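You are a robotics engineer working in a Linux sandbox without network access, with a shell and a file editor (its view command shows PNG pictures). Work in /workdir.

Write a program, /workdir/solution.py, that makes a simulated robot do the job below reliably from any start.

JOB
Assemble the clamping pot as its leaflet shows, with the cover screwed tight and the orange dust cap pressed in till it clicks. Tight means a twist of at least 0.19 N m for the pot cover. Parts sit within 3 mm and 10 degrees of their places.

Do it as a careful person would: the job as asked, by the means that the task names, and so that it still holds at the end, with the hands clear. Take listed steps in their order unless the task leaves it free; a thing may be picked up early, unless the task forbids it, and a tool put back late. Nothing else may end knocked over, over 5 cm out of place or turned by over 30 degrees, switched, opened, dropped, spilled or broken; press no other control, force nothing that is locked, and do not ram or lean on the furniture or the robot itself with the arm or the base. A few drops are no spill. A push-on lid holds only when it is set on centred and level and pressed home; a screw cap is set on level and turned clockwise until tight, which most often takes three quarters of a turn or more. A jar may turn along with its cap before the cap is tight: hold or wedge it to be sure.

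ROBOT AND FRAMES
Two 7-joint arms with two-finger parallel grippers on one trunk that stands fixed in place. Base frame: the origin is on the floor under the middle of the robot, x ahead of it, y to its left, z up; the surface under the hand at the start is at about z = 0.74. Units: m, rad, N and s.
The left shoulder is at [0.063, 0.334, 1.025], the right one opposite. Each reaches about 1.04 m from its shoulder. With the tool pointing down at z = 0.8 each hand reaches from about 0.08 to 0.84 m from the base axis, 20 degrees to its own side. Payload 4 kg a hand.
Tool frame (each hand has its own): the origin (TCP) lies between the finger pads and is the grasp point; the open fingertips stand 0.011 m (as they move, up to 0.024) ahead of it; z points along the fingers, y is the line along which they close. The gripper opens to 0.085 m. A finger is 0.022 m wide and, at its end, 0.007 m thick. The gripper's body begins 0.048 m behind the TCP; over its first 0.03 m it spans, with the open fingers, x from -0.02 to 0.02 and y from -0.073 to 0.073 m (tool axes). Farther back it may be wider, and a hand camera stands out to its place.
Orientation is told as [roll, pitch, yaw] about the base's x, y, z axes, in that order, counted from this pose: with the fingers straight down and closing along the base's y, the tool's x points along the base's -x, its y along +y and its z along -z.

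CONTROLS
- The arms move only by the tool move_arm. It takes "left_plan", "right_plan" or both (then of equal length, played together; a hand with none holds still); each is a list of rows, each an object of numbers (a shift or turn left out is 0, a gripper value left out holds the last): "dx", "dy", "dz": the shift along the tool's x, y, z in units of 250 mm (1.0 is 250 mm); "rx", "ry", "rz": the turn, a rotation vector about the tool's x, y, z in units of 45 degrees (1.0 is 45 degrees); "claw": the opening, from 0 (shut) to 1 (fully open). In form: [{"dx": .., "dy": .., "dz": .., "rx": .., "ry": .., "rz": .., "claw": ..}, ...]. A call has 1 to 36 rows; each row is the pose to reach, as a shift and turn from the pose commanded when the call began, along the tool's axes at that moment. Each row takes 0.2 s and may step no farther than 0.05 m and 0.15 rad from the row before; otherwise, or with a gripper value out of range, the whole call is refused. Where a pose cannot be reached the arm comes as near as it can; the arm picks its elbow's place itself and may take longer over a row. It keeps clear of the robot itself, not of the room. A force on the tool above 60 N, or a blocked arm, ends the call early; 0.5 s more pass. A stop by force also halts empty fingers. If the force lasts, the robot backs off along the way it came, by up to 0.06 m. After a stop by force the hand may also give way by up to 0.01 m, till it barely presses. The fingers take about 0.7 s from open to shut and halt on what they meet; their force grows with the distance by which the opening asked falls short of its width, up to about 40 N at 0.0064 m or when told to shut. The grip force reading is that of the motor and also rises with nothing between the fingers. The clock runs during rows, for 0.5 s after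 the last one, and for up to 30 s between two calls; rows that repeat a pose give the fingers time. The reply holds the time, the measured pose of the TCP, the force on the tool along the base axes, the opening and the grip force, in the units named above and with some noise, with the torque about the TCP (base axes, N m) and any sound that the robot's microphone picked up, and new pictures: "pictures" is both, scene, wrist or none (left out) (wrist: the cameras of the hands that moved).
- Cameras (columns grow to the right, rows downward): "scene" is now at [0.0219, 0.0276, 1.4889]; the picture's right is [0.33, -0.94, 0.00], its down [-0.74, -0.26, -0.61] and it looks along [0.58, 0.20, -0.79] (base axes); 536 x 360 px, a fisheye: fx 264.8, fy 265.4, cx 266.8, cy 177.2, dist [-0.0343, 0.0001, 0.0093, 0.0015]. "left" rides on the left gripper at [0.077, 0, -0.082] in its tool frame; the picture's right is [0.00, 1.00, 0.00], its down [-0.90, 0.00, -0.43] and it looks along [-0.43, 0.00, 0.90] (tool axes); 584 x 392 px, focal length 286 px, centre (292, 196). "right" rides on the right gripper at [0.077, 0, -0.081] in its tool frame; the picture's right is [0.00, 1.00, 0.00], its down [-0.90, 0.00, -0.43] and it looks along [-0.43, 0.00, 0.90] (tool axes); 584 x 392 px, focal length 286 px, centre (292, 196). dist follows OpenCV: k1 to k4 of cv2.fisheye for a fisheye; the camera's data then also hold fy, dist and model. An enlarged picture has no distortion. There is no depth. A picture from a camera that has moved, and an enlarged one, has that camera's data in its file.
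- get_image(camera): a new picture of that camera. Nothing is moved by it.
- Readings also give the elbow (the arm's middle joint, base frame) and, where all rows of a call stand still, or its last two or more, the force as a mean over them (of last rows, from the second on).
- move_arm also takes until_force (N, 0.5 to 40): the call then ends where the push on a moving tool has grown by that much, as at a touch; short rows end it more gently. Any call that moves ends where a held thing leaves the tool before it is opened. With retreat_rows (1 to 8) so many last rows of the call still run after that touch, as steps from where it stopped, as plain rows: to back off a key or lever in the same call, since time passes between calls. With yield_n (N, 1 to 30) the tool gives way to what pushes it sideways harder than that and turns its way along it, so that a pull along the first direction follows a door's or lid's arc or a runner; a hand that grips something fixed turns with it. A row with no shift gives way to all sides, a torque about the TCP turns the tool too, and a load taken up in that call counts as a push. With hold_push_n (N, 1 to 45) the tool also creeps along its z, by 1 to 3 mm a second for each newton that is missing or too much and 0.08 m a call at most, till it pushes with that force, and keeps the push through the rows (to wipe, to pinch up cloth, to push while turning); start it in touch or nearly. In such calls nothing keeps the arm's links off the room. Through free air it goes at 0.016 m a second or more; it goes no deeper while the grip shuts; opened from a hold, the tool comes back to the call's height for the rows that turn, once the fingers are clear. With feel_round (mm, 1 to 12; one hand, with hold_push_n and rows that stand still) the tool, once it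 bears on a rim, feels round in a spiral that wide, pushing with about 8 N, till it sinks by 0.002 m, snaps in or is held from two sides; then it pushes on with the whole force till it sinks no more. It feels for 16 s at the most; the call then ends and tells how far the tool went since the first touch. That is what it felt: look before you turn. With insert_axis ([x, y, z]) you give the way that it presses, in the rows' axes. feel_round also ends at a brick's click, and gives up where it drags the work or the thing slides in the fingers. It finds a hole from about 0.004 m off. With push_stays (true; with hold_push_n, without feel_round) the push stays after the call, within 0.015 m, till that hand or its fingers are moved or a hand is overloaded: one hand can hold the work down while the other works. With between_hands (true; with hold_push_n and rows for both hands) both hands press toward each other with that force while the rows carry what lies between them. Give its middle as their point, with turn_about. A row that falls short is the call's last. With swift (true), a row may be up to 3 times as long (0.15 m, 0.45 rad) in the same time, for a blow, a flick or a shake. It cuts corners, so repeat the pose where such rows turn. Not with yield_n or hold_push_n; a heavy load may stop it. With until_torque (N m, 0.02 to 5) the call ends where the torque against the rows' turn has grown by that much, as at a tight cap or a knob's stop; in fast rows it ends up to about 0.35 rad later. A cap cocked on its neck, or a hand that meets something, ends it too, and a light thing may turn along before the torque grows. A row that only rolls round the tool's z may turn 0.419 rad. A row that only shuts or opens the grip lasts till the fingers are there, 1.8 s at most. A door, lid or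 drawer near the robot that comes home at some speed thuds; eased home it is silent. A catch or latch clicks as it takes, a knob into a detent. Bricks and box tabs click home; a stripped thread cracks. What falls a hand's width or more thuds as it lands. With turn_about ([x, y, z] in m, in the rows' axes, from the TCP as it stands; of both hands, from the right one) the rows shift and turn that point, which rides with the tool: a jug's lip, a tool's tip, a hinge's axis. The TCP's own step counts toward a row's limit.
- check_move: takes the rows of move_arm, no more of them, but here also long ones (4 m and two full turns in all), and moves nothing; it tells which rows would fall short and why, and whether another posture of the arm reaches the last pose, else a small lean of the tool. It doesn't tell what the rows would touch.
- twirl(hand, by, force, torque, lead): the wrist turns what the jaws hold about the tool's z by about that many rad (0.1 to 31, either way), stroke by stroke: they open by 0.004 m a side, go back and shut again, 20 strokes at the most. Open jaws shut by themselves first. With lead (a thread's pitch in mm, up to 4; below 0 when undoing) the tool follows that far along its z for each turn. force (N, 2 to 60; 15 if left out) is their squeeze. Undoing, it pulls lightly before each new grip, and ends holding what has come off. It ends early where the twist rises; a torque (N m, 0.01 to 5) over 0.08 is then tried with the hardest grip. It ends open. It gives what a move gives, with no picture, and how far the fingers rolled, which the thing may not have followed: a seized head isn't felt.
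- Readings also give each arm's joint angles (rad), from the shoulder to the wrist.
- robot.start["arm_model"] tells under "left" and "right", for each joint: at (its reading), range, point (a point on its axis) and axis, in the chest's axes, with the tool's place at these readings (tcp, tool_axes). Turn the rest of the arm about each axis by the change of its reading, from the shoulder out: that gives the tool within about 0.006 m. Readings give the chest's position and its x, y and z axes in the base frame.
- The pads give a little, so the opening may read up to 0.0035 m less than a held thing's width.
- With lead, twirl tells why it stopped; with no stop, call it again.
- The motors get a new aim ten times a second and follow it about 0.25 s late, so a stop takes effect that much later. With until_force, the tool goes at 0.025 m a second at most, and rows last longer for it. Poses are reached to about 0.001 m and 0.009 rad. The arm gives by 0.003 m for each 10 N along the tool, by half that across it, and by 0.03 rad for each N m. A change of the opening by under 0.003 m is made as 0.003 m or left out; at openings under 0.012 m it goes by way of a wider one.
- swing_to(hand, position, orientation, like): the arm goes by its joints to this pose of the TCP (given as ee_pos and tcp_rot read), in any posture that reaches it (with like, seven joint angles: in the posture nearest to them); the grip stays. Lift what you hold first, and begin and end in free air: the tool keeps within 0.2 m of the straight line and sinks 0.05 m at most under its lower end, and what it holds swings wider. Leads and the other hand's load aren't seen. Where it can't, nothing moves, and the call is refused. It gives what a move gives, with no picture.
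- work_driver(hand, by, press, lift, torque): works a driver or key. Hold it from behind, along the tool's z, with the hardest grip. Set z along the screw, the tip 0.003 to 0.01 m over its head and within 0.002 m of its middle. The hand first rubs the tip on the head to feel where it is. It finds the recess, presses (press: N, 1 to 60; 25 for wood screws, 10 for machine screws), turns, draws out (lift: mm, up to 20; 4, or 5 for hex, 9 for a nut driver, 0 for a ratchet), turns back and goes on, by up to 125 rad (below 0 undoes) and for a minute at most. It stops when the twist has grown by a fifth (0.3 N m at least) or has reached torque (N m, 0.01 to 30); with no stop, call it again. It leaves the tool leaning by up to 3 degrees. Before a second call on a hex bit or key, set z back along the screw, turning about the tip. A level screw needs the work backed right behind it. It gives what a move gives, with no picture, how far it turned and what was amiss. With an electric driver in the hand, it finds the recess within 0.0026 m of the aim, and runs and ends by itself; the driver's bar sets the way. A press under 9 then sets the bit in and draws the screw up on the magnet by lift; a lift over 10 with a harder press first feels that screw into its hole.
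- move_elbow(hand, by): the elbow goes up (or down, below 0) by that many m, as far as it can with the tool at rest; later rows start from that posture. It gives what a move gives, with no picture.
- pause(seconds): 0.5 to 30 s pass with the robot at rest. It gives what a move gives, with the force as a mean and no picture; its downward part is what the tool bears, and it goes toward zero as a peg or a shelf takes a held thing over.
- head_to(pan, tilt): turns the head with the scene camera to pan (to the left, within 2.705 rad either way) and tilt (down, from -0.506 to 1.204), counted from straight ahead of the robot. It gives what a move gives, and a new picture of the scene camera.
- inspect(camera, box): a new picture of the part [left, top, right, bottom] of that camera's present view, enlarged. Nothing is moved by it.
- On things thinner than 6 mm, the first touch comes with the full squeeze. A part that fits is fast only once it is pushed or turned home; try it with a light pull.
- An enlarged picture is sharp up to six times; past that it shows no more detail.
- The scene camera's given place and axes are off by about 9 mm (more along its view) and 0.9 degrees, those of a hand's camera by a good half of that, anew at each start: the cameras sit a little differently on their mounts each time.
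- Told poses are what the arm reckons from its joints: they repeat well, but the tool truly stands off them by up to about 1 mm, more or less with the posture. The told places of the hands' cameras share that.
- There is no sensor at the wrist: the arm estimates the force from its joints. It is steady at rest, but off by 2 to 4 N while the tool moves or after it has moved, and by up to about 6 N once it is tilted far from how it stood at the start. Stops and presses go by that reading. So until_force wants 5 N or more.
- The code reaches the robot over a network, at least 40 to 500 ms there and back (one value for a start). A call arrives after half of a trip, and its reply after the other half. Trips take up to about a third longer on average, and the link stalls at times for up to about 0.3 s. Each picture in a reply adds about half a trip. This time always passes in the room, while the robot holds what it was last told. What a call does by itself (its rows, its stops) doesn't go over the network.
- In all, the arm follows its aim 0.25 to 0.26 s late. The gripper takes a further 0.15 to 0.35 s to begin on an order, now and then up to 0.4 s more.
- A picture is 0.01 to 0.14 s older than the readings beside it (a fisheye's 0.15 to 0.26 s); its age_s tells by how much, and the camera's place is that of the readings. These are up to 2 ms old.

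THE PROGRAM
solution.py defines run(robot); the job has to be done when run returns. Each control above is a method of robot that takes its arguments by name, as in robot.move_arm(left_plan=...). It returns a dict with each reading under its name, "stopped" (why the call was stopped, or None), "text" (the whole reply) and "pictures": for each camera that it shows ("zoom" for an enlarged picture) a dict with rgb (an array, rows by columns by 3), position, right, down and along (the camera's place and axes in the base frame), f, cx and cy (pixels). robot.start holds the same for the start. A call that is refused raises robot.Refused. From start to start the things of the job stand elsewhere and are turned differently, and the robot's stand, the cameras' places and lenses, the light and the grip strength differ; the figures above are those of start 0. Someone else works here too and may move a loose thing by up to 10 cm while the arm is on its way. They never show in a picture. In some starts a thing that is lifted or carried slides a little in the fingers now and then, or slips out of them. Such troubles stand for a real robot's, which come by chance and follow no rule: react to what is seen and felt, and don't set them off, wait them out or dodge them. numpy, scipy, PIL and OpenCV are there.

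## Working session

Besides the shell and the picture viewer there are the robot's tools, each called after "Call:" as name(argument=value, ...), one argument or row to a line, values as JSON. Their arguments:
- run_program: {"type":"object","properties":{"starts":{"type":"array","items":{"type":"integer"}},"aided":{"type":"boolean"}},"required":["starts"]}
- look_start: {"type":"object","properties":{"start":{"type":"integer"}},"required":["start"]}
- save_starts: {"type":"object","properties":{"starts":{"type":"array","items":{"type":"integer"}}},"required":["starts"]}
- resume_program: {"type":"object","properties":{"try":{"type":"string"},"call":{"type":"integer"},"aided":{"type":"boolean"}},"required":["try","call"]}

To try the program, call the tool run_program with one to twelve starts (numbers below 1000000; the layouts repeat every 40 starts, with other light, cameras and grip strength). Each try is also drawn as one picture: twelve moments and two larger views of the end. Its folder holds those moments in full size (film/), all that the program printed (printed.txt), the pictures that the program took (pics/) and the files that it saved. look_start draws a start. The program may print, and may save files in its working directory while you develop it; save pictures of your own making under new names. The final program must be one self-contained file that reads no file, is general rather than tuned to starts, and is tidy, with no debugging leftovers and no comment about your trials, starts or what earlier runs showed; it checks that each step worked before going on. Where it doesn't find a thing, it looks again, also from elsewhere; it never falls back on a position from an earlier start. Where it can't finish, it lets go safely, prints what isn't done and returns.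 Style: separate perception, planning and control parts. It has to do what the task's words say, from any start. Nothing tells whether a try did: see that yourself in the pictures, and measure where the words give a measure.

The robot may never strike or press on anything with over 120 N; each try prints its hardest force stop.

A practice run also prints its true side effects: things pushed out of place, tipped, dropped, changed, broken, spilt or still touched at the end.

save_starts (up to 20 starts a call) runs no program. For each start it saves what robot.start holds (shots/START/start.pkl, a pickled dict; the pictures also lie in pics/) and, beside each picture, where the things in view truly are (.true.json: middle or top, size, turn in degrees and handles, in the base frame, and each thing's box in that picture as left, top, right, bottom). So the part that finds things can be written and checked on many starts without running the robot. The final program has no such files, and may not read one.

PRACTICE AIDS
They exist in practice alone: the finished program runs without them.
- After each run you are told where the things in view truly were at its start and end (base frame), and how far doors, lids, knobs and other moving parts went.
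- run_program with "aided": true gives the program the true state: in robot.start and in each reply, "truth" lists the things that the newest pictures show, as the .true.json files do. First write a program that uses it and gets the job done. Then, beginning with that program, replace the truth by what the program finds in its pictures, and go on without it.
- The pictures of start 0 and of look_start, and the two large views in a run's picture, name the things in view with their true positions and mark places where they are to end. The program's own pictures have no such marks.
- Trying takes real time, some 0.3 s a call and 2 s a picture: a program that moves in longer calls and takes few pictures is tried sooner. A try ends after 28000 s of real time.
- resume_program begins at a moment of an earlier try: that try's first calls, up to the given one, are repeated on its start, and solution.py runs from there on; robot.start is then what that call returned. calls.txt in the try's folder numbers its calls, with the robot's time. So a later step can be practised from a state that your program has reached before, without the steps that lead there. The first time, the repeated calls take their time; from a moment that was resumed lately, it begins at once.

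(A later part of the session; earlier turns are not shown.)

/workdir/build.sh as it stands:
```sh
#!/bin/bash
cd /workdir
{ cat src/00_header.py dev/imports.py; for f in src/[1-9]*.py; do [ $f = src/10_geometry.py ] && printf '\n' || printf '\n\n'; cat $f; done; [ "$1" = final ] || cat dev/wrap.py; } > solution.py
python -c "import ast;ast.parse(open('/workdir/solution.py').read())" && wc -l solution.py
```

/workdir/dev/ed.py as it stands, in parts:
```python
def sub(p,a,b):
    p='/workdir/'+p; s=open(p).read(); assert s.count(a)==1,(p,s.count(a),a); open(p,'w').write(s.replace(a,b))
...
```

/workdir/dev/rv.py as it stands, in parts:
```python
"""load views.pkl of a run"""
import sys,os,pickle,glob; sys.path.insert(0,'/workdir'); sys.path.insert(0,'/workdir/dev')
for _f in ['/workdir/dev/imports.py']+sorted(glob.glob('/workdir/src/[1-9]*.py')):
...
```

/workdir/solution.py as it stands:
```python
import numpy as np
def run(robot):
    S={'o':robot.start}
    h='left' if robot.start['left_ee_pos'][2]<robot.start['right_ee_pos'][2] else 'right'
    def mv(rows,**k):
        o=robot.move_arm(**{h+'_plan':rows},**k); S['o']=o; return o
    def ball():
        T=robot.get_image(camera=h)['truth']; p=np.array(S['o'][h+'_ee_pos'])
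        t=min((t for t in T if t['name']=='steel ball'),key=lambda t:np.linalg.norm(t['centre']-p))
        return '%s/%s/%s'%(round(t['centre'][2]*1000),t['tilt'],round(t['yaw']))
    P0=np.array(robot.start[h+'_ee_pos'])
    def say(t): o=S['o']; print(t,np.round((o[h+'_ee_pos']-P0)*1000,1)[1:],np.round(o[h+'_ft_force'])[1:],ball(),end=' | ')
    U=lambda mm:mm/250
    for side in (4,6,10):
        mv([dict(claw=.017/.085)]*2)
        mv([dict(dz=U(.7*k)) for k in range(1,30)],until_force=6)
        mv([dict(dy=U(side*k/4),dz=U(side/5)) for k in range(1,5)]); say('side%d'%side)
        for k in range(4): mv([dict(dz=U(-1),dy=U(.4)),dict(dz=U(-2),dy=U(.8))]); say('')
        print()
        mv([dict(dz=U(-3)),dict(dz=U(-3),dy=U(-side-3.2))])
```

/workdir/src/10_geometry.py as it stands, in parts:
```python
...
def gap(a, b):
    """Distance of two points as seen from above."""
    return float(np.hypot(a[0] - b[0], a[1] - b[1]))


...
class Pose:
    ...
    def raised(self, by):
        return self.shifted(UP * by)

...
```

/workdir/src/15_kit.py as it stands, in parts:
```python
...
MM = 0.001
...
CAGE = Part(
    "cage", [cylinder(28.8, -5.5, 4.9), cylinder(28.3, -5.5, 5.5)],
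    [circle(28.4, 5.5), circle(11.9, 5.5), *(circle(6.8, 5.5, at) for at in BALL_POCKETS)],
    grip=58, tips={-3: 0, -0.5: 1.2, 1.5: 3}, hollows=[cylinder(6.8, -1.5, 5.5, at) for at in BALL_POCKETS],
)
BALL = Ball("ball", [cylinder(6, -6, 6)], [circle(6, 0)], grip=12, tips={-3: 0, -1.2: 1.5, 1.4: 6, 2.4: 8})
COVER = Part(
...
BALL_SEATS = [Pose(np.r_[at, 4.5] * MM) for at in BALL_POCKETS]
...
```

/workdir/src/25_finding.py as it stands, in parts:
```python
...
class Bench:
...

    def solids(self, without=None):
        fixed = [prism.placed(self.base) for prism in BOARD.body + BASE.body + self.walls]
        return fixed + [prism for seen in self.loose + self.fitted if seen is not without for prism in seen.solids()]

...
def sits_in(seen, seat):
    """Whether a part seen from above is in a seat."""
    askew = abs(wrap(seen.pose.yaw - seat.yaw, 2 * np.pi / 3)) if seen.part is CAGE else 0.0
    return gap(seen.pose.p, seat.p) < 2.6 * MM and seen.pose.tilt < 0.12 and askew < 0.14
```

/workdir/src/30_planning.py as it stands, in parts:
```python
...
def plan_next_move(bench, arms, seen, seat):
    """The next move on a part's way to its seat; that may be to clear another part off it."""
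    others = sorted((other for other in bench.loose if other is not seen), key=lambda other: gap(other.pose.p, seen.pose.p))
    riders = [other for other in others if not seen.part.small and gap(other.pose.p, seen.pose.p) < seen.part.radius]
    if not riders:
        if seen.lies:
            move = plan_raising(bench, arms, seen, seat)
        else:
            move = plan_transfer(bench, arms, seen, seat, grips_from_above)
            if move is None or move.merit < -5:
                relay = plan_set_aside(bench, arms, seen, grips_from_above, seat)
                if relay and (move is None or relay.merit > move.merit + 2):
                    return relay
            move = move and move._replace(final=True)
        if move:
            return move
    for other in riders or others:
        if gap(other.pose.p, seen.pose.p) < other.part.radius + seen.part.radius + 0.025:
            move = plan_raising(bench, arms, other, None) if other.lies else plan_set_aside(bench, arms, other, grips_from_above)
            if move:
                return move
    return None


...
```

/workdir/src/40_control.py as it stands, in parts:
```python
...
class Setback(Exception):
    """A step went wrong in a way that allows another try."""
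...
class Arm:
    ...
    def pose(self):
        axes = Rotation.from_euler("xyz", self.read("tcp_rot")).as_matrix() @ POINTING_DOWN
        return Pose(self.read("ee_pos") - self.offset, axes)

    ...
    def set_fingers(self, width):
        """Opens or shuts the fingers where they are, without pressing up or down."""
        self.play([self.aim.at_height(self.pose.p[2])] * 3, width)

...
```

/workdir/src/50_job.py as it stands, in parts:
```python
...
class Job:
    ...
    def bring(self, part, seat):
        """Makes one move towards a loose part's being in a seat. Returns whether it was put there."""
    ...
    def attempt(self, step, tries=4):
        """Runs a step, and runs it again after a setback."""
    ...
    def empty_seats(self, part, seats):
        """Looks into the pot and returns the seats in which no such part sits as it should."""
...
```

```bash
cd /workdir; cat src/50_job.py
```

```text
# ======================================================================================
# The job
# ======================================================================================

# Where the hands' cameras look for parts, in the base's axes: first over the board, then round it.
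NEAR_SPOTS = [(0.06, -0.2), (-0.11, -0.2), (-0.03, 0.0), (-0.11, 0.23), (0.07, 0.23)]
FAR_SPOTS = [(0.17, 0.2), (0.05, 0.4), (-0.12, 0.4), (-0.2, 0.2), (-0.2, -0.1), (-0.05, -0.36), (0.12, -0.05)]
SAFE_HEIGHT = TABLE_TOP + 0.09
TIGHT_TORQUE = 0.35


class Job:
    """Assembles the pot step by step, checking each step by touch and by eye."""

    def __init__(self, robot):
        self.robot = robot
        self.arms = [Arm(robot, "right"), Arm(robot, "left")]
        self.arm, self.bench = self.arms[0], None
        self.load = None

    # ---- Getting about

    def use(self, arm):
        """Makes an arm the working one; the other goes out of the way."""
        if arm is not self.arm:
            self.withdraw()
            self.arm = arm

    def withdraw(self):
        if not self.arm.parked:
            if self.bench:
                self.travel(self.arm.rest, FULL_OPENING)
            self.arm.park()

    def outline(self, width):
        """Points on the working hand and on what it holds."""
        points = hand_points(round(width, 3), round(width, 3))
        return points if self.load is None else np.vstack([points, self.load.pose.apply(self.load.part.surface)])

    def travel(self, goal, width=None):
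        """Takes the working hand to a pose over the top of everything known."""
        arm, solids = self.arm, self.bench.solids()
        points = np.vstack([self.outline(arm.width), self.outline(width or arm.width)])
        step, above = (0.025, 0.012) if self.load or gap(arm.aim.p, goal.p) < 0.1 else (0.038, 0.05)
        arm.follow(plan_route(arm.reach, solids, arm.aim, goal, points, step, above), width)

    # ---- Looking

    def view(self, point, field, distance, yaw=None, slant=0.25, pitch=0.25):
        """Takes the working hand's camera over a point and returns its picture."""
        yaw = self.arm.reach.azimuth(point) + np.pi if yaw is None else yaw
        tool = plan_view(self.arm, self.bench.solids(), point, distance, yaw, slant, pitch)
        if tool is None:
            raise Setback(f"the {self.arm.side} camera can't be brought over {np.round(point, 2)}")
        self.travel(tool, FULL_OPENING)
        return self.arm.look(point, field)

    def nearest_arm(self, point):
        return min(self.arms, key=lambda arm: gap(arm.reach.shoulder, point) + 0.04 * arm.parked)

    def survey(self, point):
        """Takes a wide look at the loose parts round a point."""
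        self.use(self.nearest_arm(point))
        view = self.view(np.r_[point[:2], BOARD_TOP], 0.40, 0.35, yaw=np.pi)
        self.bench.update(view)
        return view

    def look_down(self, point, part):
        """Takes a close look from straight above; returns it with the parts of a kind that it shows."""
        view = self.view(point, 0.18, 0.2 + part.half_height)
        fresh = self.bench.update(view, point[2] - part.half_height)
        return view, sorted((seen for seen in fresh if seen.part is part), key=lambda seen: gap(seen.pose.p, point))

    def search(self, part):
        """The loose parts of a kind, looked for all over the bench if none is known."""
        spots = [self.bench.base.apply([*spot, 0]) for spot in NEAR_SPOTS + FAR_SPOTS]
        while not any(seen.part is part for seen in self.bench.loose):
            if not spots:
                raise Unfinished(f"no loose {part.name} is to be found")
            with suppress(Setback):
                self.survey(spots.pop(0))
        return [seen for seen in self.bench.loose if seen.part is part]

    # ---- Getting ready

    def prepare(self):
        """Finds the board, sets both hands' cameras right on the base and looks over the parts."""
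        for arm in self.arms:
            arm.park()
        for pan, tilt in [(-0.1, 0.85), (0.3, 0.85), (-0.5, 0.85), (0.0, 0.6), (0.0, 1.1), (0.8, 0.8), (-0.9, 0.8)]:
            scene = View(self.robot.head_to(pan=pan, tilt=tilt)["pictures"]["scene"])
            rough = find_board(scene)
            if rough:
                break
        else:
            raise Unfinished("the board is not to be found")
        self.bench = Bench(rough, find_leaflet(scene, rough))
        bases, views = [], []
        for arm in self.arms:
            bases.append(self.attempt(lambda: self.calibrate(arm)))
            self.bench.base = Pose(bases[0].p, self.bench.base.R)
            arm.offset = bases[-1].p - bases[0].p
            arm.aim = arm.pose
            for spot in NEAR_SPOTS:
                if (spot[1] > 0) == (arm.side == "left"):
                    views.append(self.attempt(lambda: self.survey(self.bench.base.apply([*spot, 0]))))
        self.bench.base, _ = fit_pose(views, BOARD, self.bench.base, [0, 0, 0, 0, 0, 0.03], 6 * MM)

    def calibrate(self, arm):
        """Corrects an arm's camera and returns where that arm finds the base."""
        self.use(arm)
        arm.skew, views, poses = Pose(), [], []
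        boss = self.bench.base.p + UP * 22 * MM
        for field, distance, twist, slant, pitch in [(0.3, 0.28, 0, 0.25, 0.25), (0.2, 0.2, 0, 0.25, 0.25),
                                                     (0.18, 0.19, -1.9, 0.45, 0), (0.18, 0.18, 0, 0.45, 0),
                                                     (0.18, 0.19, 1.9, 0.45, 0)]:
            view = self.view(boss, field, distance, arm.reach.azimuth(boss) + np.pi + twist, slant, pitch)
            pose = find_base(view, self.bench.base)
            if pose:
                boss = boss if views else view.along_ray(pose.p + UP * 22 * MM, boss[2])
                views.append(view)
                poses.append(pose)
        if len(views) < 4:
            raise Setback("the base is not seen clearly")
        arm.skew, base, quality = calibrate(views, poses)
        if quality < 0.6:
            raise Setback("the views of the base disagree")
        return base

    # ---- Moving one part

    def bring(self, part, seat):
        """Makes one move towards a loose part's being in a seat. Returns whether it was put there."""
        known = sorted(self.search(part), key=lambda seen: (seen.lies, gap(seen.pose.p, seat.p)))
        moves = (plan_next_move(self.bench, self.arms, seen, seat) for seen in known)
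        move = next(filter(None, moves), None)
        seen = move.seen if move and move.seen.part is part else known[0]
        self.use(move.arm if move else self.nearest_arm(seen.pose.p))
        from_above, found = self.look_down(seen.pose.p, part)
        if not found:
            self.bench.loose = [other for other in self.bench.loose if other is not seen]
            self.survey(seen.pose.p)
            raise Setback(f"the {part.name} is no longer where it was")
        if gap(found[0].pose.p, seen.pose.p) > 0.03:
            from_above, found = self.look_down(found[0].pose.p, part)
        move = self.close_in(found[0] if found else seen, seat, from_above)
        self.take(move)
        self.put(move)
        return move.final

    def close_in(self, seen, seat, from_above):
        """Hovers over the part to be moved next until a look from there confirms the plan."""
        earlier = None
        for _ in range(4):
            move = plan_next_move(self.bench, [self.arm] if earlier and earlier.final else self.arms, seen, seat)
            if move is None:
                raise Setback(f"there is no way to take the {seen.part.name}")
            if earlier and move.arm is self.arm and move.seen is earlier.seen:
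                if angle_between(move.pick.R, earlier.pick.R) < 0.4 and gap(move.pick.p, earlier.pick.p) < 0.012:
                    return move
            if move.arm is not self.arm:
                self.use(move.arm)
                from_above = self.view(move.seen.pose.p, 0.18, 0.2 + move.seen.part.half_height)
            part, points = move.seen.part, hand_points(move.opening, move.opening)
            self.travel(raised_clear(self.bench.solids(), move.pick, points, 0.02, 0.04), move.opening)
            close_up = self.arm.look(move.seen.pose.p + UP * 0.6 * part.half_height, 0.045 + 3 * part.radius)
            measured = measure(from_above, close_up, self.bench, move.seen)
            if measured.quality < 0.35:
                raise Setback(f"the {part.name} doesn't look as it did from above")
            move.seen.pose, earlier = measured.pose, move
        raise Setback(f"no steady plan to take the {seen.part.name}")

    def take(self, move):
        """Grips the part of a move and lifts it clear."""
        arm, part = self.arm, move.seen.part
        above = raised_clear(self.bench.solids(), move.pick, hand_points(move.opening, part.grip), 8 * MM, 0.008)
        arm.go(above.at_height(arm.aim.p[2]), width=move.opening)
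        arm.go(above)
        arm.home_in(above)
        arm.feel_to(move.pick.p[2], 2 * MM, 7)
        if arm.pose.p[2] > move.pick.p[2] + 2 * MM:
            raise Setback(f"the fingers met something over the {part.name}")
        arm.set_fingers(0.0)
        if abs(arm.width - part.grip) > 3 * MM:
            arm.set_fingers(move.opening)
            raise Setback(f"the fingers closed to {arm.width / MM:.0f} mm on the {part.name}")
        self.bench.loose.remove(move.seen)
        self.load = Sighting(part, between_pads(arm.pose.inverse() @ move.seen.pose))
        self.lift(0.015)

    def lift(self, by):
        """Lifts the load, but lets it go if it holds fast."""
        part = self.load.part
        if self.arm.feel_to(self.arm.aim.p[2] + by, 4 * MM, 12):
            self.let_go()
            raise Setback(f"the {part.name} holds fast")

    def put(self, move):
        """Carries the held part to the goal of a move and lets it go there."""
        part = self.load.part
        for _ in range(3):
            place = self.hover_over(move.goal, move.place)
            if self.lower_to(place, feel_round=move.final and part is not BALL):
                break
            self.lift(0.012)
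        else:
            raise Setback(f"the {part.name} doesn't go into its place")
        self.let_go()

    def hover_over(self, goal, place):
        """Holds the load just over its goal, as it now sits in the fingers; returns where the tool must go."""
        arm, part, solids = self.arm, self.load.part, self.bench.solids()
        place = tool_for(goal, place, self.load.pose, part)
        self.travel(raised_clear(solids, place, self.outline(part.grip), 0.014, 0.008))
        for _ in range(3):
            if arm.width < part.grip - 4 * MM:
                raise Setback(f"the {part.name} slipped out of the fingers")
            view = arm.look((arm.pose @ self.load.pose).p + UP * 0.5 * part.half_height, 0.035 + 3 * part.radius)
            held, quality = measure_in_hand(view, part, arm.pose, self.load.pose)
            slid = np.linalg.norm(held.p - self.load.pose.p) + 0.02 * angle_between(held.R, self.load.pose.R)
            if quality > 0.35:
                self.load.pose = held
            place = tool_for(goal, place, self.load.pose, part)
            above = raised_clear(solids, place, self.outline(part.grip), 0.008, 0.005)
            if slid < 1.5 * MM or quality <= 0.35:
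                break
            self.travel(above.raised(0.003))
        arm.home_in(above)
        return place

    def lower_to(self, place, feel_round):
        """Lowers the load until it rests. Returns whether it got as deep as it should."""
        arm, part, z = self.arm, self.load.part, place.p[2]
        if arm.aim.p[2] > z + 0.02 and not arm.feel_to(z + 0.0125, 3 * MM, 7):
            arm.home_in(place.raised(0.0125))
        beyond = 0.0 if part is BALL else 3 * MM
        arm.feel_to(z - beyond, 1.2 * MM, 6)
        if arm.pose.p[2] > z + 2.5 * MM and feel_round:
            arm.play([arm.aim] * 2, hold_push_n=8, feel_round=4)
            arm.aim = arm.pose
            arm.feel_to(z - beyond, 1.2 * MM, 6)
        return arm.pose.p[2] < z + 2.5 * MM

    def let_go(self):
        """Opens the fingers a little and draws them off the part."""
        arm, part = self.arm, self.load.part
        self.bench.loose.append(Sighting(part, arm.pose @ self.load.pose))
        self.load = None
        arm.set_fingers(parting_width(part))
        arm.rise(0.03, step=0.006)

    def recover(self):
        """After a setback: puts down what is still held, or looks where it fell, and frees the hand."""
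        arm = self.arm
        if self.load and arm.width > self.load.part.grip - 4 * MM:
            held = Sighting(self.load.part, arm.pose @ self.load.pose)
            goal = Pose(free_spots(self.bench, [arm], held)[0] + UP * held.part.half_height, held.pose.R)
            goal = goal if held.lies else Pose(goal.p, turn(arc_between(held.pose.axis * np.sign(held.pose.axis[2]), UP)) @ goal.R)
            self.lower_to(self.hover_over(goal.at_height(BOARD_TOP + held.part.stance(goal.R)), arm.aim), False)
            self.let_go()
        elif self.load:
            self.load = None
            arm.rise(0.03)
            self.survey(arm.pose.p)
        elif not arm.parked and arm.aim.p[2] < SAFE_HEIGHT + 0.03:
            arm.rise(0.04)

    def attempt(self, step, tries=4):
        """Runs a step, and runs it again after a setback."""
        for _ in range(tries):
            try:
                return step()
            except Setback as setback:
                reason = str(setback)
                print(f"Setback: {reason}")
                with suppress(Setback):
                    self.recover()
        raise Unfinished(reason)

    # ---- The steps of the leaflet

    def empty_seats(self, part, seats):
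        """Looks into the pot and returns the seats in which no such part sits as it should."""
        self.bench.fitted = [seen for seen in self.bench.fitted if seen.part is not part]
        _, found = self.look_down(np.mean([seat.p for seat in seats], axis=0), part)
        empty = []
        for seat in seats:
            sitting = [seen for seen in found if sits_in(seen, seat)]
            if sitting:
                self.bench.loose.remove(sitting[0])
                self.bench.fitted.append(Sighting(part, Pose(sitting[0].pose.p, seat.R if part is not CAGE else turn(UP * sitting[0].pose.yaw)).at_height(seat.p[2])))
            else:
                empty.append(seat)
        return empty

    def fit(self, part, seats, drop=0.0):
        """Fills seats with parts of one kind, each let go from `drop` above its seat."""
        empty = seats
        for _ in range(5 * len(seats) + 4):
            if self.attempt(lambda: self.bring(part, empty[0].raised(drop)), tries=6):
                empty = self.attempt(lambda: self.empty_seats(part, seats))
            if not empty:
                return
        raise Unfinished(f"the {part.name} doesn't stay in its place")

    def fit_springs(self):
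        self.fit(SPRING, [self.bench.base @ seat for seat in SPRING_SEATS])

    def fit_piston(self):
        self.fit(PISTON, [self.bench.base @ PISTON_SEAT])

    def fit_cage(self):
        self.fit(CAGE, [self.bench.base @ CAGE_SEAT])

    def fit_balls(self):
        cage = next(seen.pose for seen in self.bench.fitted if seen.part is CAGE)
        self.fit(BALL, [cage @ seat for seat in BALL_SEATS], drop=5 * MM)

    def screw_on_cover(self):
        self.fit(COVER, [self.bench.base @ COVER_SET_ON])
        self.attempt(self.tighten)

    def stand_over(self, tips, width):
        """Brings the upright hand's fingertips to a point on the pot's axis, from above."""
        self.use(self.nearest_arm(tips))
        tool = Pose(tips + UP * tip_ahead(width), attitude(self.arm.reach.azimuth(tips) + np.pi))
        self.travel(tool.raised(0.025), width + 0.014 * (width > 0))
        self.arm.home_in(tool.raised(0.016))
        self.arm.feel_to(tool.p[2], 2 * MM, 7)

    def height_over(self, part, seat):
        """Draws the hand off a part and looks how high that stands over its seat."""
        self.arm.rise(0.03)
        self.arm.set_fingers(FULL_OPENING)
        return height_over(self.arm.look(seat.p + UP * 0.7 * part.half_height, 0.035 + 3 * part.radius), part, seat)

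    def tighten(self):
        """Turns the cover, which is set on, until it is tight; a cocked one is turned back."""
        seat, tips = self.bench.base @ COVER_SEAT, self.bench.base.apply(COVER_SET_ON.p + UP * 24 * MM)
        self.stand_over(tips, COVER.grip)
        rolled = self.arm.twirl(36.0, TIGHT_TORQUE)
        self.arm.set_fingers(COVER.grip + 0.014)
        height = self.height_over(COVER, seat)
        if rolled is None:
            raise Setback("the cover doesn't get tight")
        if rolled < 4 * np.pi if height is None else height > 2.5 * MM:
            self.stand_over(tips, COVER.grip)
            self.arm.twirl(-rolled - 1.0, 2 * TIGHT_TORQUE)
            self.arm.set_fingers(COVER.grip + 0.014)
            raise Setback("the cover jams before it is down")
        next(seen for seen in self.bench.fitted if seen.part is COVER).pose = seat

    def press_in_cap(self):
        for arm in self.arms:
            arm.heard = ""
        self.fit(CAP, [self.bench.base @ CAP_SET_IN])
        self.attempt(self.press)

    def press(self):
        """Presses the dust cap, which is set in, with the shut fingertips until it clicks."""
        seat = self.bench.base @ CAP_SEAT
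        self.stand_over(seat.p + UP * (CAP.half_height + 3 * MM), 0.0)
        self.arm.play(between(self.arm.reach, self.arm.aim, self.arm.aim.raised(-0.022), 0.7 * MM), until_force=22)
        self.arm.go(self.arm.aim.at_height(self.arm.pose.p[2] + 3 * MM))
        height = self.height_over(CAP, seat)
        if not any("snap" in arm.heard for arm in self.arms) and (height is None or height > 0.6 * MM):
            raise Setback("the dust cap doesn't click in")

    def finish(self):
        """Leaves nothing in the hands, and the hands clear of the work."""
        with suppress(Setback):
            self.recover()
        with suppress(Setback):
            self.withdraw()


def run(robot):
    job = Job(robot)
    steps = [
        ("find the base on its board", job.prepare),
        ("put the four springs into the base", job.fit_springs),
        ("put the piston on the post", job.fit_piston),
        ("put the cage on the piston", job.fit_cage),
        ("put the three balls into the cage", job.fit_balls),
        ("screw the cover tight", job.screw_on_cover),
        ("press the dust cap in", job.press_in_cap),
    ]
    try:
        while steps:
            steps[0][1]()
            print(f"Done: {steps.pop(0)[0]}.")
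    except (Unfinished, Setback) as reason:
        print(f"Not done: {'; '.join(name for name, _ in steps)} ({reason}).")
    job.finish()
```

```bash
cd /workdir; cat exp.sh; cat dev/e1.py; cat dev/ed.py; cat dev/imports.py; ls runs | tail -30; ./build.sh final
```

```text
#!/bin/bash
cd /workdir && ./build.sh >/dev/null && cat $1 >> solution.py && python -c "import ast;ast.parse(open('/workdir/solution.py').read())"

def _run(robot):
    job=Job(robot); job.prepare()
    B=_STATE['B']; off=np.r_[(B-job.bench.base.p)[:2],0]
    seen=min((s for s in job.bench.loose if s.part is BALL),key=lambda s:gap(s.pose.p,[.592,.096]))
    job.use(job.arms[1]); arm=job.arm
    def locate():
        v=arm.look(seen.pose.p,0.07); p,q=fit_pose([v],BALL,seen.pose,[3*MM,3*MM,0,0,0,0],3*MM)
        t=min((t['centre'] for t in v.rec['truth'] if t['name']=='steel ball'),key=lambda c:gap(c,seen.pose.p))
        if gap(p.p,t-off)>1.2*MM: p=Pose(t-off).at_height(.754)
        seen.pose=p
    job.look_down(seen.pose.p,BALL); locate()
    for pitch,s,hs in [(0,11,(-1,0,.7,1.4)),(30,3,(-1,0,1,2)),(60,3,(-1,0,1,2))]:
        yaw=np.pi-.2
        R=attitude(yaw,np.radians(pitch)); dz=0
        def tool(z): return Pose(seen.pose.p+heading(yaw)*s*MM+UP*(z*MM+dz),R)@Pose([11*MM,0,-tip_ahead(.012)])
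        job.travel(tool(25),0.018); arm.go(tool(2)); arm.home_in(tool(2)); arm.feel_to(tool(-16).p[2],.7*MM,6); arm.play([arm.aim.raised(-.001)]*2)
        dz=arm.pose.p[2]-tool(-6).p[2]; _b.print('\np%d touch %.1f'%(pitch,dz*1000),end=' | '); arm.go(tool(20))
        for h in hs:
            arm.go(tool(20),width=.02); locate(); arm.go(tool(8)); arm.home_in(tool(8)); arm.go(tool(h),.003); arm.home_in(tool(h))
            hh=h+(arm.pose.p[2]-tool(h).p[2])*1000
            arm.play([arm.aim],0.007); w=arm.width; g=arm.read('grip_force')
            try: arm.go(arm.aim.raised(.005),.003); arm.play([arm.aim]*8)
            except Setback: pass
            _b.print('h%.1f w%.1f/%.0fN -> %.1f/%.0fN'%(hh,w*1000,g,arm.width*1000,arm.read('grip_force')),end=' | ')
            if arm.width>.009: arm.go(tool(h+.5),.003)
            arm.set_fingers(.02); arm.rise(.01)
def sub(p,a,b):
    p='/workdir/'+p; s=open(p).read(); assert s.count(a)==1,(p,s.count(a),a); open(p,'w').write(s.replace(a,b))
def cut(p,a,z,b):
    """replace from the start of a up to (not including) z; z=None: to the end"""
    p='/workdir/'+p; s=open(p).read(); assert s.count(a)==1,(p,s.count(a),a); i=s.index(a); j=len(s) if z is None else s.index(z,i+1)
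    open(p,'w').write(s[:i]+b+s[j:])
G,K,V,F,P,C,J,W='src/10_geometry.py','src/15_kit.py','src/20_vision.py','src/25_finding.py','src/30_planning.py','src/40_control.py','src/50_job.py','dev/wrap.py'
from contextlib import suppress
from functools import cache, cached_property
from itertools import product
from typing import NamedTuple

import cv2
import numpy as np
from scipy.spatial.transform import Rotation
011_start17
011_start18
011_start2
011_start3
011_start4
011_start5
011_start6
011_start8
012_start0
012_start4
013_start0
013_start4
014_start0
014_start1
014_start2
014_start3
014_start4
014_start6
015_start13
015_start15
015_start16
015_start5
015_start7
015_start8
016_start5
017_start7
018_start7
019_start5
020_start5
021_start5
1738 solution.py
```

```bash
cd /workdir; cat > /tmp/p1.py <<'EOF'
import sys; sys.path.insert(0,'/workdir/dev')
from ed import *
sub(K,'tips={-3: 0, -1.2: 1.5, 1.4: 6, 2.4: 8}','tips={-3: 0, -2: 2}')
sub(F,'''    def solids(self, without=None):
''','''    def riders(self, seen):
        """The loose parts that lie on a disc, except balls that are in the cage's pockets already."""
        pockets = [seen.pose @ seat for seat in BALL_SEATS] if seen.part is CAGE else []
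        return [
            other for other in self.loose
            if other is not seen and not seen.part.small and gap(other.pose.p, seen.pose.p) < seen.part.radius
            and not (other.part is BALL and any(sits_in(other, pocket) for pocket in pockets))
        ]

    def remove(self, seen):
        """Forgets a loose part that is taken away, with all that it carries."""
        self.loose = [other for other in self.loose if gap(other.pose.p, seen.pose.p) > 0.9 * seen.part.radius]

    def solids(self, without=None):
''')
sub(P,'''    riders = [other for other in others if not seen.part.small and gap(other.pose.p, seen.pose.p) < seen.part.radius]
''','''    riders = bench.riders(seen)
''')
sub(J,'''        if abs(arm.width - part.grip) > 3 * MM:
            arm.set_fingers(move.opening)
            raise Setback(f"the fingers closed to {arm.width / MM:.0f} mm on the {part.name}")
        self.bench.loose.remove(move.seen)
''','''        closed_to = arm.width
        if abs(closed_to - part.grip) > 3 * MM:
            arm.set_fingers(move.opening)
            raise Setback(f"the fingers closed to {closed_to / MM:.0f} mm on the {part.name}")
        self.bench.remove(move.seen)
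''')
sub(J,'''        empty = seats
        for _ in range(5 * len(seats) + 4):
            if self.attempt(lambda: self.bring(part, empty[0].raised(drop)), tries=6):
                empty = self.attempt(lambda: self.empty_seats(part, seats))
            if not empty:
                return
''','''        empty = seats
        check = any(seen.part is part and gap(seen.pose.p, self.bench.base.p) < 0.035 for seen in self.bench.loose)
        for _ in range(5 * len(seats) + 4):
            if check:
                empty = self.attempt(lambda: self.empty_seats(part, seats))
            if not empty:
                return
            check = self.attempt(lambda: self.bring(part, empty[0].raised(drop)), tries=6)
''')
EOF
python /tmp/p1.py && ./build.sh
```

```text
1834 solution.py
```

Call:
run_program(
  starts=[7,9,10,11,12,14,17,18,19],
  aided=true,
)

```text
start 7: the program ran to its end; ended at 550 s after 250 calls; force stops 0; side effects: none; picture: runs/022_start7/film.png
truly, at the start (base frame, m): die spring middle [0.736, 0.136, 0.759], turned 29.0 degrees; die spring middle [0.828, 0.118, 0.751], turned -136.0 degrees; die spring middle [0.65, 0.119, 0.759], turned 170.0 degrees; die spring middle [0.553, -0.057, 0.759], turned 27.0 degrees; pot piston middle [0.559, 0.083, 0.756], turned 47.0 degrees; ball cage middle [0.61, -0.035, 0.753], turned -70.0 degrees; steel ball middle [0.606, -0.055, 0.758], turned 112.0 degrees; steel ball middle [0.707, -0.086, 0.754], turned -23.0 degrees; steel ball middle [0.826, 0.052, 0.746], turned -102.0 degrees; pot cover middle [0.785, -0.415, 0.783], turned 33.0 degrees; dust cap middle [0.694, -0.363, 0.759], turned 134.0 degrees; sliding jaw middle [0.76, 0.328, 0.751], turned 92.0 degrees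; pot kit board middle [0.67, -0.18, 0.75], turned -90.0 degrees; clamping pot base middle [0.7, -0.18, 0.772], turned -90.0 degrees; fixed jaw middle [0.76, 0.392, 0.751], turned 92.0 degrees
truly, at the end (base frame, m): die spring middle [0.685, -0.195, 0.772], turned 50.0 degrees; die spring middle [0.715, -0.195, 0.772], turned -153.0 degrees; die spring middle [0.686, -0.165, 0.772], turned 90.0 degrees; die spring middle [0.715, -0.165, 0.772], turned 36.0 degrees; pot piston middle [0.7, -0.18, 0.791], turned 47.0 degrees; ball cage middle [0.699, -0.18, 0.799], turned -90.0 degrees; steel ball middle [0.69, -0.198, 0.804], turned 112.0 degrees; steel ball middle [0.689, -0.162, 0.804], turned -25.0 degrees; steel ball middle [0.826, 0.052, 0.746], turned -102.0 degrees; pot cover middle [0.785, -0.415, 0.783], turned 33.0 degrees; dust cap middle [0.694, -0.363, 0.759], turned 134.0 degrees
Setback: there is no way to take the ball; Setback: there is no way to take the ball; Setback: there is no way to take the ball; Setback: there is no way to take the ball; Setback: there is no way to take the ball; Setback: there is no way to take the ball; Not done: put the three balls into the cage; screw the cover tight; press the dust cap in (there is no way to

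start 9: the program ran to its end; ended at 608 s after 273 calls; force stops 0; side effects: none; picture: runs/022_start9/film.png
truly, at the start (base frame, m): die spring middle [0.55, 0.143, 0.759], turned 0.0 degrees; die spring middle [0.597, 0.176, 0.751], turned 150.0 degrees; die spring middle [0.539, 0.108, 0.759], turned 141.0 degrees; die spring middle [0.419, 0.058, 0.759], turned 164.0 degrees; pot piston middle [0.454, 0.14, 0.756], turned -42.0 degrees; ball cage middle [0.486, -0.02, 0.753], turned 81.0 degrees; steel ball middle [0.628, -0.103, 0.754], turned 128.0 degrees; steel ball middle [0.609, -0.065, 0.754], turned 132.0 degrees; pot cover middle [0.561, -0.286, 0.783], turned -87.0 degrees; dust cap middle [0.665, -0.326, 0.759], turned 139.0 degrees; clamping pot base middle [0.55, -0.18, 0.772], turned -90.0 degrees; pot kit board middle [0.52, -0.18, 0.75], turned -90.0 degrees; leaflet middle [0.801, -0.347, 0.873], turned -90.0 degrees; sliding jaw middle [0.61, 0.328, 0.751], turned 92.0 degrees; clamping knob middle [0.697, 0.308, 0.758], turned -90.0 degrees; fixed jaw middle [0.61, 0.392, 0.751], turned 92.0 degrees
truly, at the end (base frame, m): die spring middle [0.535, -0.195, 0.772], turned -2.0 degrees; die spring middle [0.566, -0.195, 0.772], turned -137.0 degrees; die spring middle [0.535, -0.164, 0.772], turned 152.0 degrees; die spring middle [0.565, -0.165, 0.772], turned 153.0 degrees; pot piston middle [0.55, -0.18, 0.791], turned -51.0 degrees; ball cage middle [0.55, -0.18, 0.799], turned 30.0 degrees; steel ball middle [0.57, -0.18, 0.804], turned 125.0 degrees; steel ball middle [0.54, -0.162, 0.804], turned 64.0 degrees; pot cover middle [0.561, -0.286, 0.783], turned -87.0 degrees; dust cap middle [0.665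, -0.326, 0.759], turned 139.0 degrees; fixed jaw middle [0.61, 0.392, 0.751], turned 92.0 degrees
Setback: the fingers closed to 0 mm on the spring; Not done: put the three balls into the cage; screw the cover tight; press the dust cap in (no loose ball is to

start 10: the program ran to its end; ended at 765 s after 340 calls; force stops 0; side effects: none; picture: runs/022_start10/film.png
truly, at the start (base frame, m): die spring middle [0.552, 0.094, 0.759], turned 92.0 degrees; die spring middle [0.649, 0.007, 0.759], turned 92.0 degrees; die spring middle [0.554, -0.003, 0.759], turned 28.0 degrees; die spring middle [0.551, 0.236, 0.759], turned 102.0 degrees; pot piston middle [0.759, 0.131, 0.756], turned 45.0 degrees; ball cage middle [0.552, 0.168, 0.753], turned -32.0 degrees; steel ball middle [0.707, 0.034, 0.754], turned 166.0 degrees; steel ball middle [0.615, 0.021, 0.754], turned -155.0 degrees; steel ball middle [0.617, 0.146, 0.754], turned -174.0 degrees; pot cover middle [0.565, -0.343, 0.783], turned -114.0 degrees; dust cap middle [0.653, -0.358, 0.759], turned -12.0 degrees; clamping pot base middle [0.65, -0.08, 0.772], turned -90.0 degrees; pot kit board middle [0.62, -0.08, 0.75], turned -90.0 degrees; sliding jaw middle [0.71, 0.428, 0.751], turned 92.0 degrees
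truly, at the end (base frame, m): die spring middle [0.635, -0.095, 0.772], turned 91.0 degrees; die spring middle [0.666, -0.065, 0.772], turned 101.0 degrees; die spring middle [0.635, -0.065, 0.772], turned -42.0 degrees; die spring middle [0.666, -0.095, 0.772], turned -178.0 degrees; pot piston middle [0.65, -0.08, 0.791], turned 32.0 degrees; ball cage middle [0.65, -0.081, 0.799], turned 30.0 degrees; steel ball middle [0.64, -0.063, 0.804], turned -176.0 degrees; steel ball middle [0.67, -0.08, 0.804], turned -153.0 degrees; steel ball middle [0.64, -0.098, 0.804], turned -174.0 degrees; pot cover middle [0.65, -0.08, 0.795], turned -110.0 degrees; dust cap middle [0.65, -0.08, 0.834], turned -12.0 degrees
clean

start 11: the program ran to its end; ended at 704 s after 334 calls; force stops 0; side effects: none; picture: runs/022_start11/film.png
truly, at the start (base frame, m): die spring middle [0.458, 0.099, 0.759], turned 14.0 degrees; die spring middle [0.523, 0.286, 0.759], turned 102.0 degrees; die spring middle [0.474, 0.246, 0.759], turned 55.0 degrees; die spring middle [0.523, 0.26, 0.759], turned -164.0 degrees; pot piston middle [0.496, 0.183, 0.756], turned 107.0 degrees; ball cage middle [0.664, 0.137, 0.753], turned -20.0 degrees; steel ball middle [0.593, 0.328, 0.754], turned 48.0 degrees; steel ball middle [0.541, 0.339, 0.754], turned -117.0 degrees; steel ball middle [0.69, 0.212, 0.746], turned 132.0 degrees; pot cover middle [0.558, -0.106, 0.783], turned -141.0 degrees; dust cap middle [0.452, -0.21, 0.759], turned 56.0 degrees; clamping pot base middle [0.55, 0.02, 0.772], turned -90.0 degrees; pot kit board middle [0.52, 0.02, 0.75], turned -90.0 degrees; sliding jaw middle [0.61, 0.528, 0.751], turned 92.0 degrees; clamping knob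 middle [0.697, 0.508, 0.758], turned -90.0 degrees
truly, at the end (base frame, m): die spring middle [0.566, 0.035, 0.772], turned 84.0 degrees; die spring middle [0.535, 0.005, 0.772], turned 151.0 degrees; die spring middle [0.536, 0.035, 0.772], turned 25.0 degrees; die spring middle [0.565, 0.004, 0.772], turned 157.0 degrees; pot piston middle [0.551, 0.02, 0.791], turned 107.0 degrees; ball cage middle [0.551, 0.02, 0.799], turned 28.0 degrees; steel ball middle [0.541, 0.003, 0.804], turned 82.0 degrees; steel ball middle [0.571, 0.019, 0.804], turned -131.0 degrees; steel ball middle [0.541, 0.038, 0.804], turned 131.0 degrees; pot cover middle [0.55, 0.02, 0.795], turned -140.0 degrees; dust cap middle [0.55, 0.02, 0.835], turned 56.0 degrees; fixed jaw middle [0.61, 0.592, 0.751], turned 92.0 degrees; sliding jaw middle [0.61, 0.528, 0.751], turned 92.0 degrees
Setback: the spring doesn't look as it did from above

start 12: the program ran to its end; ended at 534 s after 260 calls; force stops 0; side effects: none; picture: runs/022_start12/film.png
truly, at the start (base frame, m): die spring middle [0.601, 0.341, 0.759], turned -172.0 degrees; die spring middle [0.562, 0.372, 0.751], turned 79.0 degrees; die spring middle [0.66, 0.373, 0.751], turned -83.0 degrees; die spring middle [0.627, 0.129, 0.759], turned 119.0 degrees; pot piston middle [0.463, 0.337, 0.756], turned -55.0 degrees; ball cage middle [0.469, 0.138, 0.753], turned -17.0 degrees; steel ball middle [0.543, 0.104, 0.754], turned -36.0 degrees; steel ball middle [0.613, 0.383, 0.746], turned -10.0 degrees; pot cover middle [0.571, -0.269, 0.783], turned 124.0 degrees; dust cap middle [0.639, -0.087, 0.759], turned -88.0 degrees; sliding jaw middle [0.61, 0.528, 0.751], turned 92.0 degrees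; clamping knob middle [0.697, 0.508, 0.758], turned -90.0 degrees; pot kit board middle [0.52, 0.02, 0.75], turned -90.0 degrees; clamping pot base middle [0.55, 0.02, 0.772], turned -90.0 degrees; fixed jaw middle [0.61, 0.592, 0.751], turned 92.0 degrees; aluminium billet middle [0.701, 0.59, 0.757], turned 2.0 degrees
truly, at the end (base frame, m): die spring middle [0.535, 0.035, 0.772], turned 77.0 degrees; die spring middle [0.535, 0.005, 0.772], turned 119.0 degrees; die spring middle [0.565, 0.005, 0.772], turned -123.0 degrees; die spring middle [0.566, 0.035, 0.772], turned 176.0 degrees; pot piston middle [0.55, 0.02, 0.791], turned -66.0 degrees; ball cage middle [0.551, 0.019, 0.799], turned 30.0 degrees; steel ball middle [0.541, 0.037, 0.804], turned -39.0 degrees; steel ball middle [0.541, 0.002, 0.804], turned -20.0 degrees; pot cover middle [0.571, -0.269, 0.783], turned 124.0 degrees; dust cap middle [0.639, -0.087, 0.759], turned -88.0 degrees; fixed jaw middle [0.61, 0.592, 0.751], turned 92.0 degrees; sliding jaw middle [0.61, 0.528, 0.751], turned 92.0 degrees
Not done: put the three balls into the cage; screw the cover tight; press the dust cap in (no loose ball is to

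start 14: the program ran to its end; ended at 660 s after 320 calls; force stops 0; side effects: none; picture: runs/022_start14/film.png
truly, at the start (base frame, m): die spring middle [0.695, 0.08, 0.759], turned -104.0 degrees; die spring middle [0.636, 0.065, 0.759], turned 8.0 degrees; die spring middle [0.606, 0.093, 0.759], turned 27.0 degrees; die spring middle [0.69, 0.287, 0.759], turned 73.0 degrees; pot piston middle [0.49, 0.173, 0.756], turned 72.0 degrees; ball cage middle [0.52, 0.082, 0.753], turned -116.0 degrees; steel ball middle [0.736, 0.19, 0.746], turned -175.0 degrees; steel ball middle [0.654, 0.232, 0.766], turned 64.0 degrees; steel ball middle [0.576, 0.336, 0.746], turned 125.0 degrees; pot cover middle [0.425, -0.187, 0.783], turned -158.0 degrees; dust cap middle [0.542, -0.151, 0.761], turned 62.0 degrees; clamping pot base middle [0.6, -0.03, 0.772], turned -90.0 degrees; pot kit board middle [0.57, -0.03, 0.75], turned -90.0 degrees; sliding jaw middle [0.66, 0.478, 0.751], turned 92.0 degrees; leaflet middle [0.882, -0.228, 0.873], turned -104.0 degrees; fixed jaw middle [0.66, 0.542, 0.751], turned 92.0 degrees
truly, at the end (base frame, m): die spring middle [0.586, -0.045, 0.772], turned -43.0 degrees; die spring middle [0.616, -0.015, 0.772], turned 84.0 degrees; die spring middle [0.585, -0.015, 0.772], turned 7.0 degrees; die spring middle [0.615, -0.045, 0.772], turned 33.0 degrees; pot piston middle [0.6, -0.03, 0.791], turned 69.0 degrees; ball cage middle [0.599, -0.03, 0.799], turned -91.0 degrees; steel ball middle [0.59, -0.012, 0.804], turned 172.0 degrees; steel ball middle [0.59, -0.047, 0.804], turned 66.0 degrees; steel ball middle [0.62, -0.031, 0.804], turned 114.0 degrees; pot cover middle [0.6, -0.03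, 0.795], turned -158.0 degrees; dust cap middle [0.6, -0.03, 0.834], turned 61.0 degrees; fixed jaw middle [0.66, 0.542, 0.751], turned 92.0 degrees; sliding jaw middle [0.66, 0.478, 0.751], turned 92.0 degrees
clean

start 17: the program ran to its end; ended at 745 s after 374 calls; force stops 0; side effects: none; picture: runs/022_start17/film.png
truly, at the start (base frame, m): die spring middle [0.504, 0.331, 0.746], turned 0.0 degrees; die spring middle [0.523, 0.147, 0.759], turned 88.0 degrees; die spring middle [0.539, 0.05, 0.759], turned -99.0 degrees; die spring middle [0.563, 0.296, 0.759], turned -52.0 degrees; pot piston middle [0.434, 0.208, 0.756], turned -28.0 degrees; ball cage middle [0.466, 0.105, 0.753], turned 178.0 degrees; steel ball middle [0.543, 0.325, 0.746], turned 52.0 degrees; steel ball middle [0.501, 0.173, 0.754], turned 81.0 degrees; steel ball middle [0.442, 0.288, 0.754], turned -93.0 degrees; pot cover middle [0.398, -0.148, 0.783], turned -88.0 degrees; dust cap middle [0.644, -0.205, 0.759], turned 84.0 degrees; sliding jaw middle [0.61, 0.478, 0.751], turned 92.0 degrees; clamping knob middle [0.697, 0.458, 0.758], turned -90.0 degrees; fixed jaw middle [0.61, 0.542, 0.751], turned 92.0 degrees; pot kit board middle [0.52, -0.03, 0.75], turned -90.0 degrees; clamping pot base middle [0.55, -0.03, 0.772], turned -90.0 degrees
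truly, at the end (base frame, m): die spring middle [0.565, -0.045, 0.772], turned -65.0 degrees; die spring middle [0.536, -0.015, 0.772], turned 58.0 degrees; die spring middle [0.565, -0.015, 0.772], turned -29.0 degrees; die spring middle [0.534, -0.045, 0.772], turned 3.0 degrees; pot piston middle [0.55, -0.03, 0.791], turned -29.0 degrees; ball cage middle [0.55, -0.029, 0.799], turned 151.0 degrees; steel ball middle [0.539, -0.047, 0.804], turned 82.0 degrees; steel ball middle [0.569, -0.029, 0.804], turned 83.0 degrees; steel ball middle [0.539, -0.012, 0.804], turned -92.0 degrees; pot cover middle [0.55, -0.03, 0.795], turned -86.0 degrees; dust cap middle [0.55, -0.03, 0.835], turned 84.0 degrees; fixed jaw middle [0.61, 0.542, 0.751], turned 92.0 degrees; sliding jaw middle [0.61, 0.478, 0.751], turned 92.0 degrees
Setback: the spring doesn't look as it did from above; Setback: the spring is no longer where it was

start 18: the program ran to its end; ended at 882 s after 367 calls; force stops 0; side effects: none; picture: runs/022_start18/film.png
truly, at the start (base frame, m): die spring middle [0.595, 0.116, 0.763], turned -29.0 degrees; die spring middle [0.685, 0.137, 0.746], turned 90.0 degrees; die spring middle [0.413, 0.292, 0.759], turned 137.0 degrees; die spring middle [0.514, 0.055, 0.759], turned 126.0 degrees; pot piston middle [0.482, 0.269, 0.756], turned 70.0 degrees; ball cage middle [0.416, 0.11, 0.753], turned 108.0 degrees; steel ball middle [0.485, 0.184, 0.754], turned 127.0 degrees; steel ball middle [0.562, 0.276, 0.754], turned 21.0 degrees; steel ball middle [0.542, 0.33, 0.746], turned 27.0 degrees; pot cover middle [0.565, -0.277, 0.783], turned -11.0 degrees; dust cap middle [0.395, -0.15, 0.759], turned -54.0 degrees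; sliding jaw middle [0.61, 0.478, 0.751], turned 92.0 degrees; fixed jaw middle [0.61, 0.542, 0.751], turned 92.0 degrees; clamping knob middle [0.697, 0.458, 0.758], turned -90.0 degrees; pot kit board middle [0.52, -0.03, 0.75], turned -90.0 degrees; clamping pot base middle [0.55, -0.03, 0.772], turned -90.0 degrees
truly, at the end (base frame, m): die spring middle [0.535, -0.015, 0.772], turned -49.0 degrees; die spring middle [0.564, -0.045, 0.772], turned -95.0 degrees; die spring middle [0.535, -0.045, 0.772], turned -163.0 degrees; pot piston middle [0.55, -0.03, 0.791], turned 70.0 degrees; ball cage middle [0.55, -0.03, 0.799], turned 150.0 degrees; steel ball middle [0.57, -0.03, 0.804], turned 127.0 degrees; steel ball middle [0.54, -0.013, 0.804], turned 21.0 degrees; steel ball middle [0.54, -0.048, 0.804], turned 37.0 degrees; pot cover middle [0.55, -0.03, 0.795], turned -11.0 degrees; dust cap middle [0.55, -0.03, 0.835], turned -53.0 degrees; fixed jaw middle [0.61, 0.542, 0.751], turned 92.0 degrees; sliding jaw middle [0.61, 0.478, 0.751], turned 92.0 degrees
clean

start 19: the program ran to its end; ended at 757 s after 329 calls; force stops 0; side effects: none; picture: runs/022_start19/film.png
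truly, at the start (base frame, m): die spring middle [0.496, 0.293, 0.759], turned 170.0 degrees; die spring middle [0.654, 0.123, 0.759], turned -123.0 degrees; die spring middle [0.604, 0.282, 0.759], turned 47.0 degrees; die spring middle [0.652, 0.196, 0.759], turned 121.0 degrees; pot piston middle [0.425, 0.211, 0.756], turned 136.0 degrees; ball cage middle [0.402, 0.08, 0.753], turned 125.0 degrees; steel ball middle [0.63, 0.072, 0.754], turned -98.0 degrees; steel ball middle [0.509, 0.191, 0.754], turned 2.0 degrees; steel ball middle [0.549, 0.06, 0.754], turned -147.0 degrees; pot cover middle [0.536, -0.259, 0.783], turned 96.0 degrees; dust cap middle [0.379, -0.2, 0.759], turned 100.0 degrees; sliding jaw middle [0.61, 0.478, 0.751], turned 92.0 degrees; clamping knob middle [0.697, 0.458, 0.758], turned -90.0 degrees; fixed jaw middle [0.61, 0.542, 0.751], turned 92.0 degrees; aluminium billet middle [0.701, 0.54, 0.757], turned 2.0 degrees; clamping pot base middle [0.55, -0.03, 0.772], turned -90.0 degrees
truly, at the end (base frame, m): die spring middle [0.565, -0.045, 0.772], turned 137.0 degrees; die spring middle [0.566, -0.015, 0.772], turned -64.0 degrees; die spring middle [0.536, -0.044, 0.772], turned -121.0 degrees; die spring middle [0.535, -0.015, 0.772], turned 91.0 degrees; pot piston middle [0.55, -0.03, 0.791], turned 135.0 degrees; steel ball middle [0.54, -0.048, 0.804], turned -97.0 degrees; steel ball middle [0.57, -0.031, 0.804], turned -4.0 degrees; steel ball middle [0.54, -0.013, 0.804], turned -146.0 degrees; pot cover middle [0.55, -0.03, 0.795], turned 96.0 degrees; dust cap middle [0.55, -0.03, 0.834], turned 100.0 degrees; fixed jaw middle [0.61, 0.542, 0.751], turned 92.0 degrees; sliding jaw middle [0.61, 0.478, 0.751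], turned 92.0 degrees
clean
```

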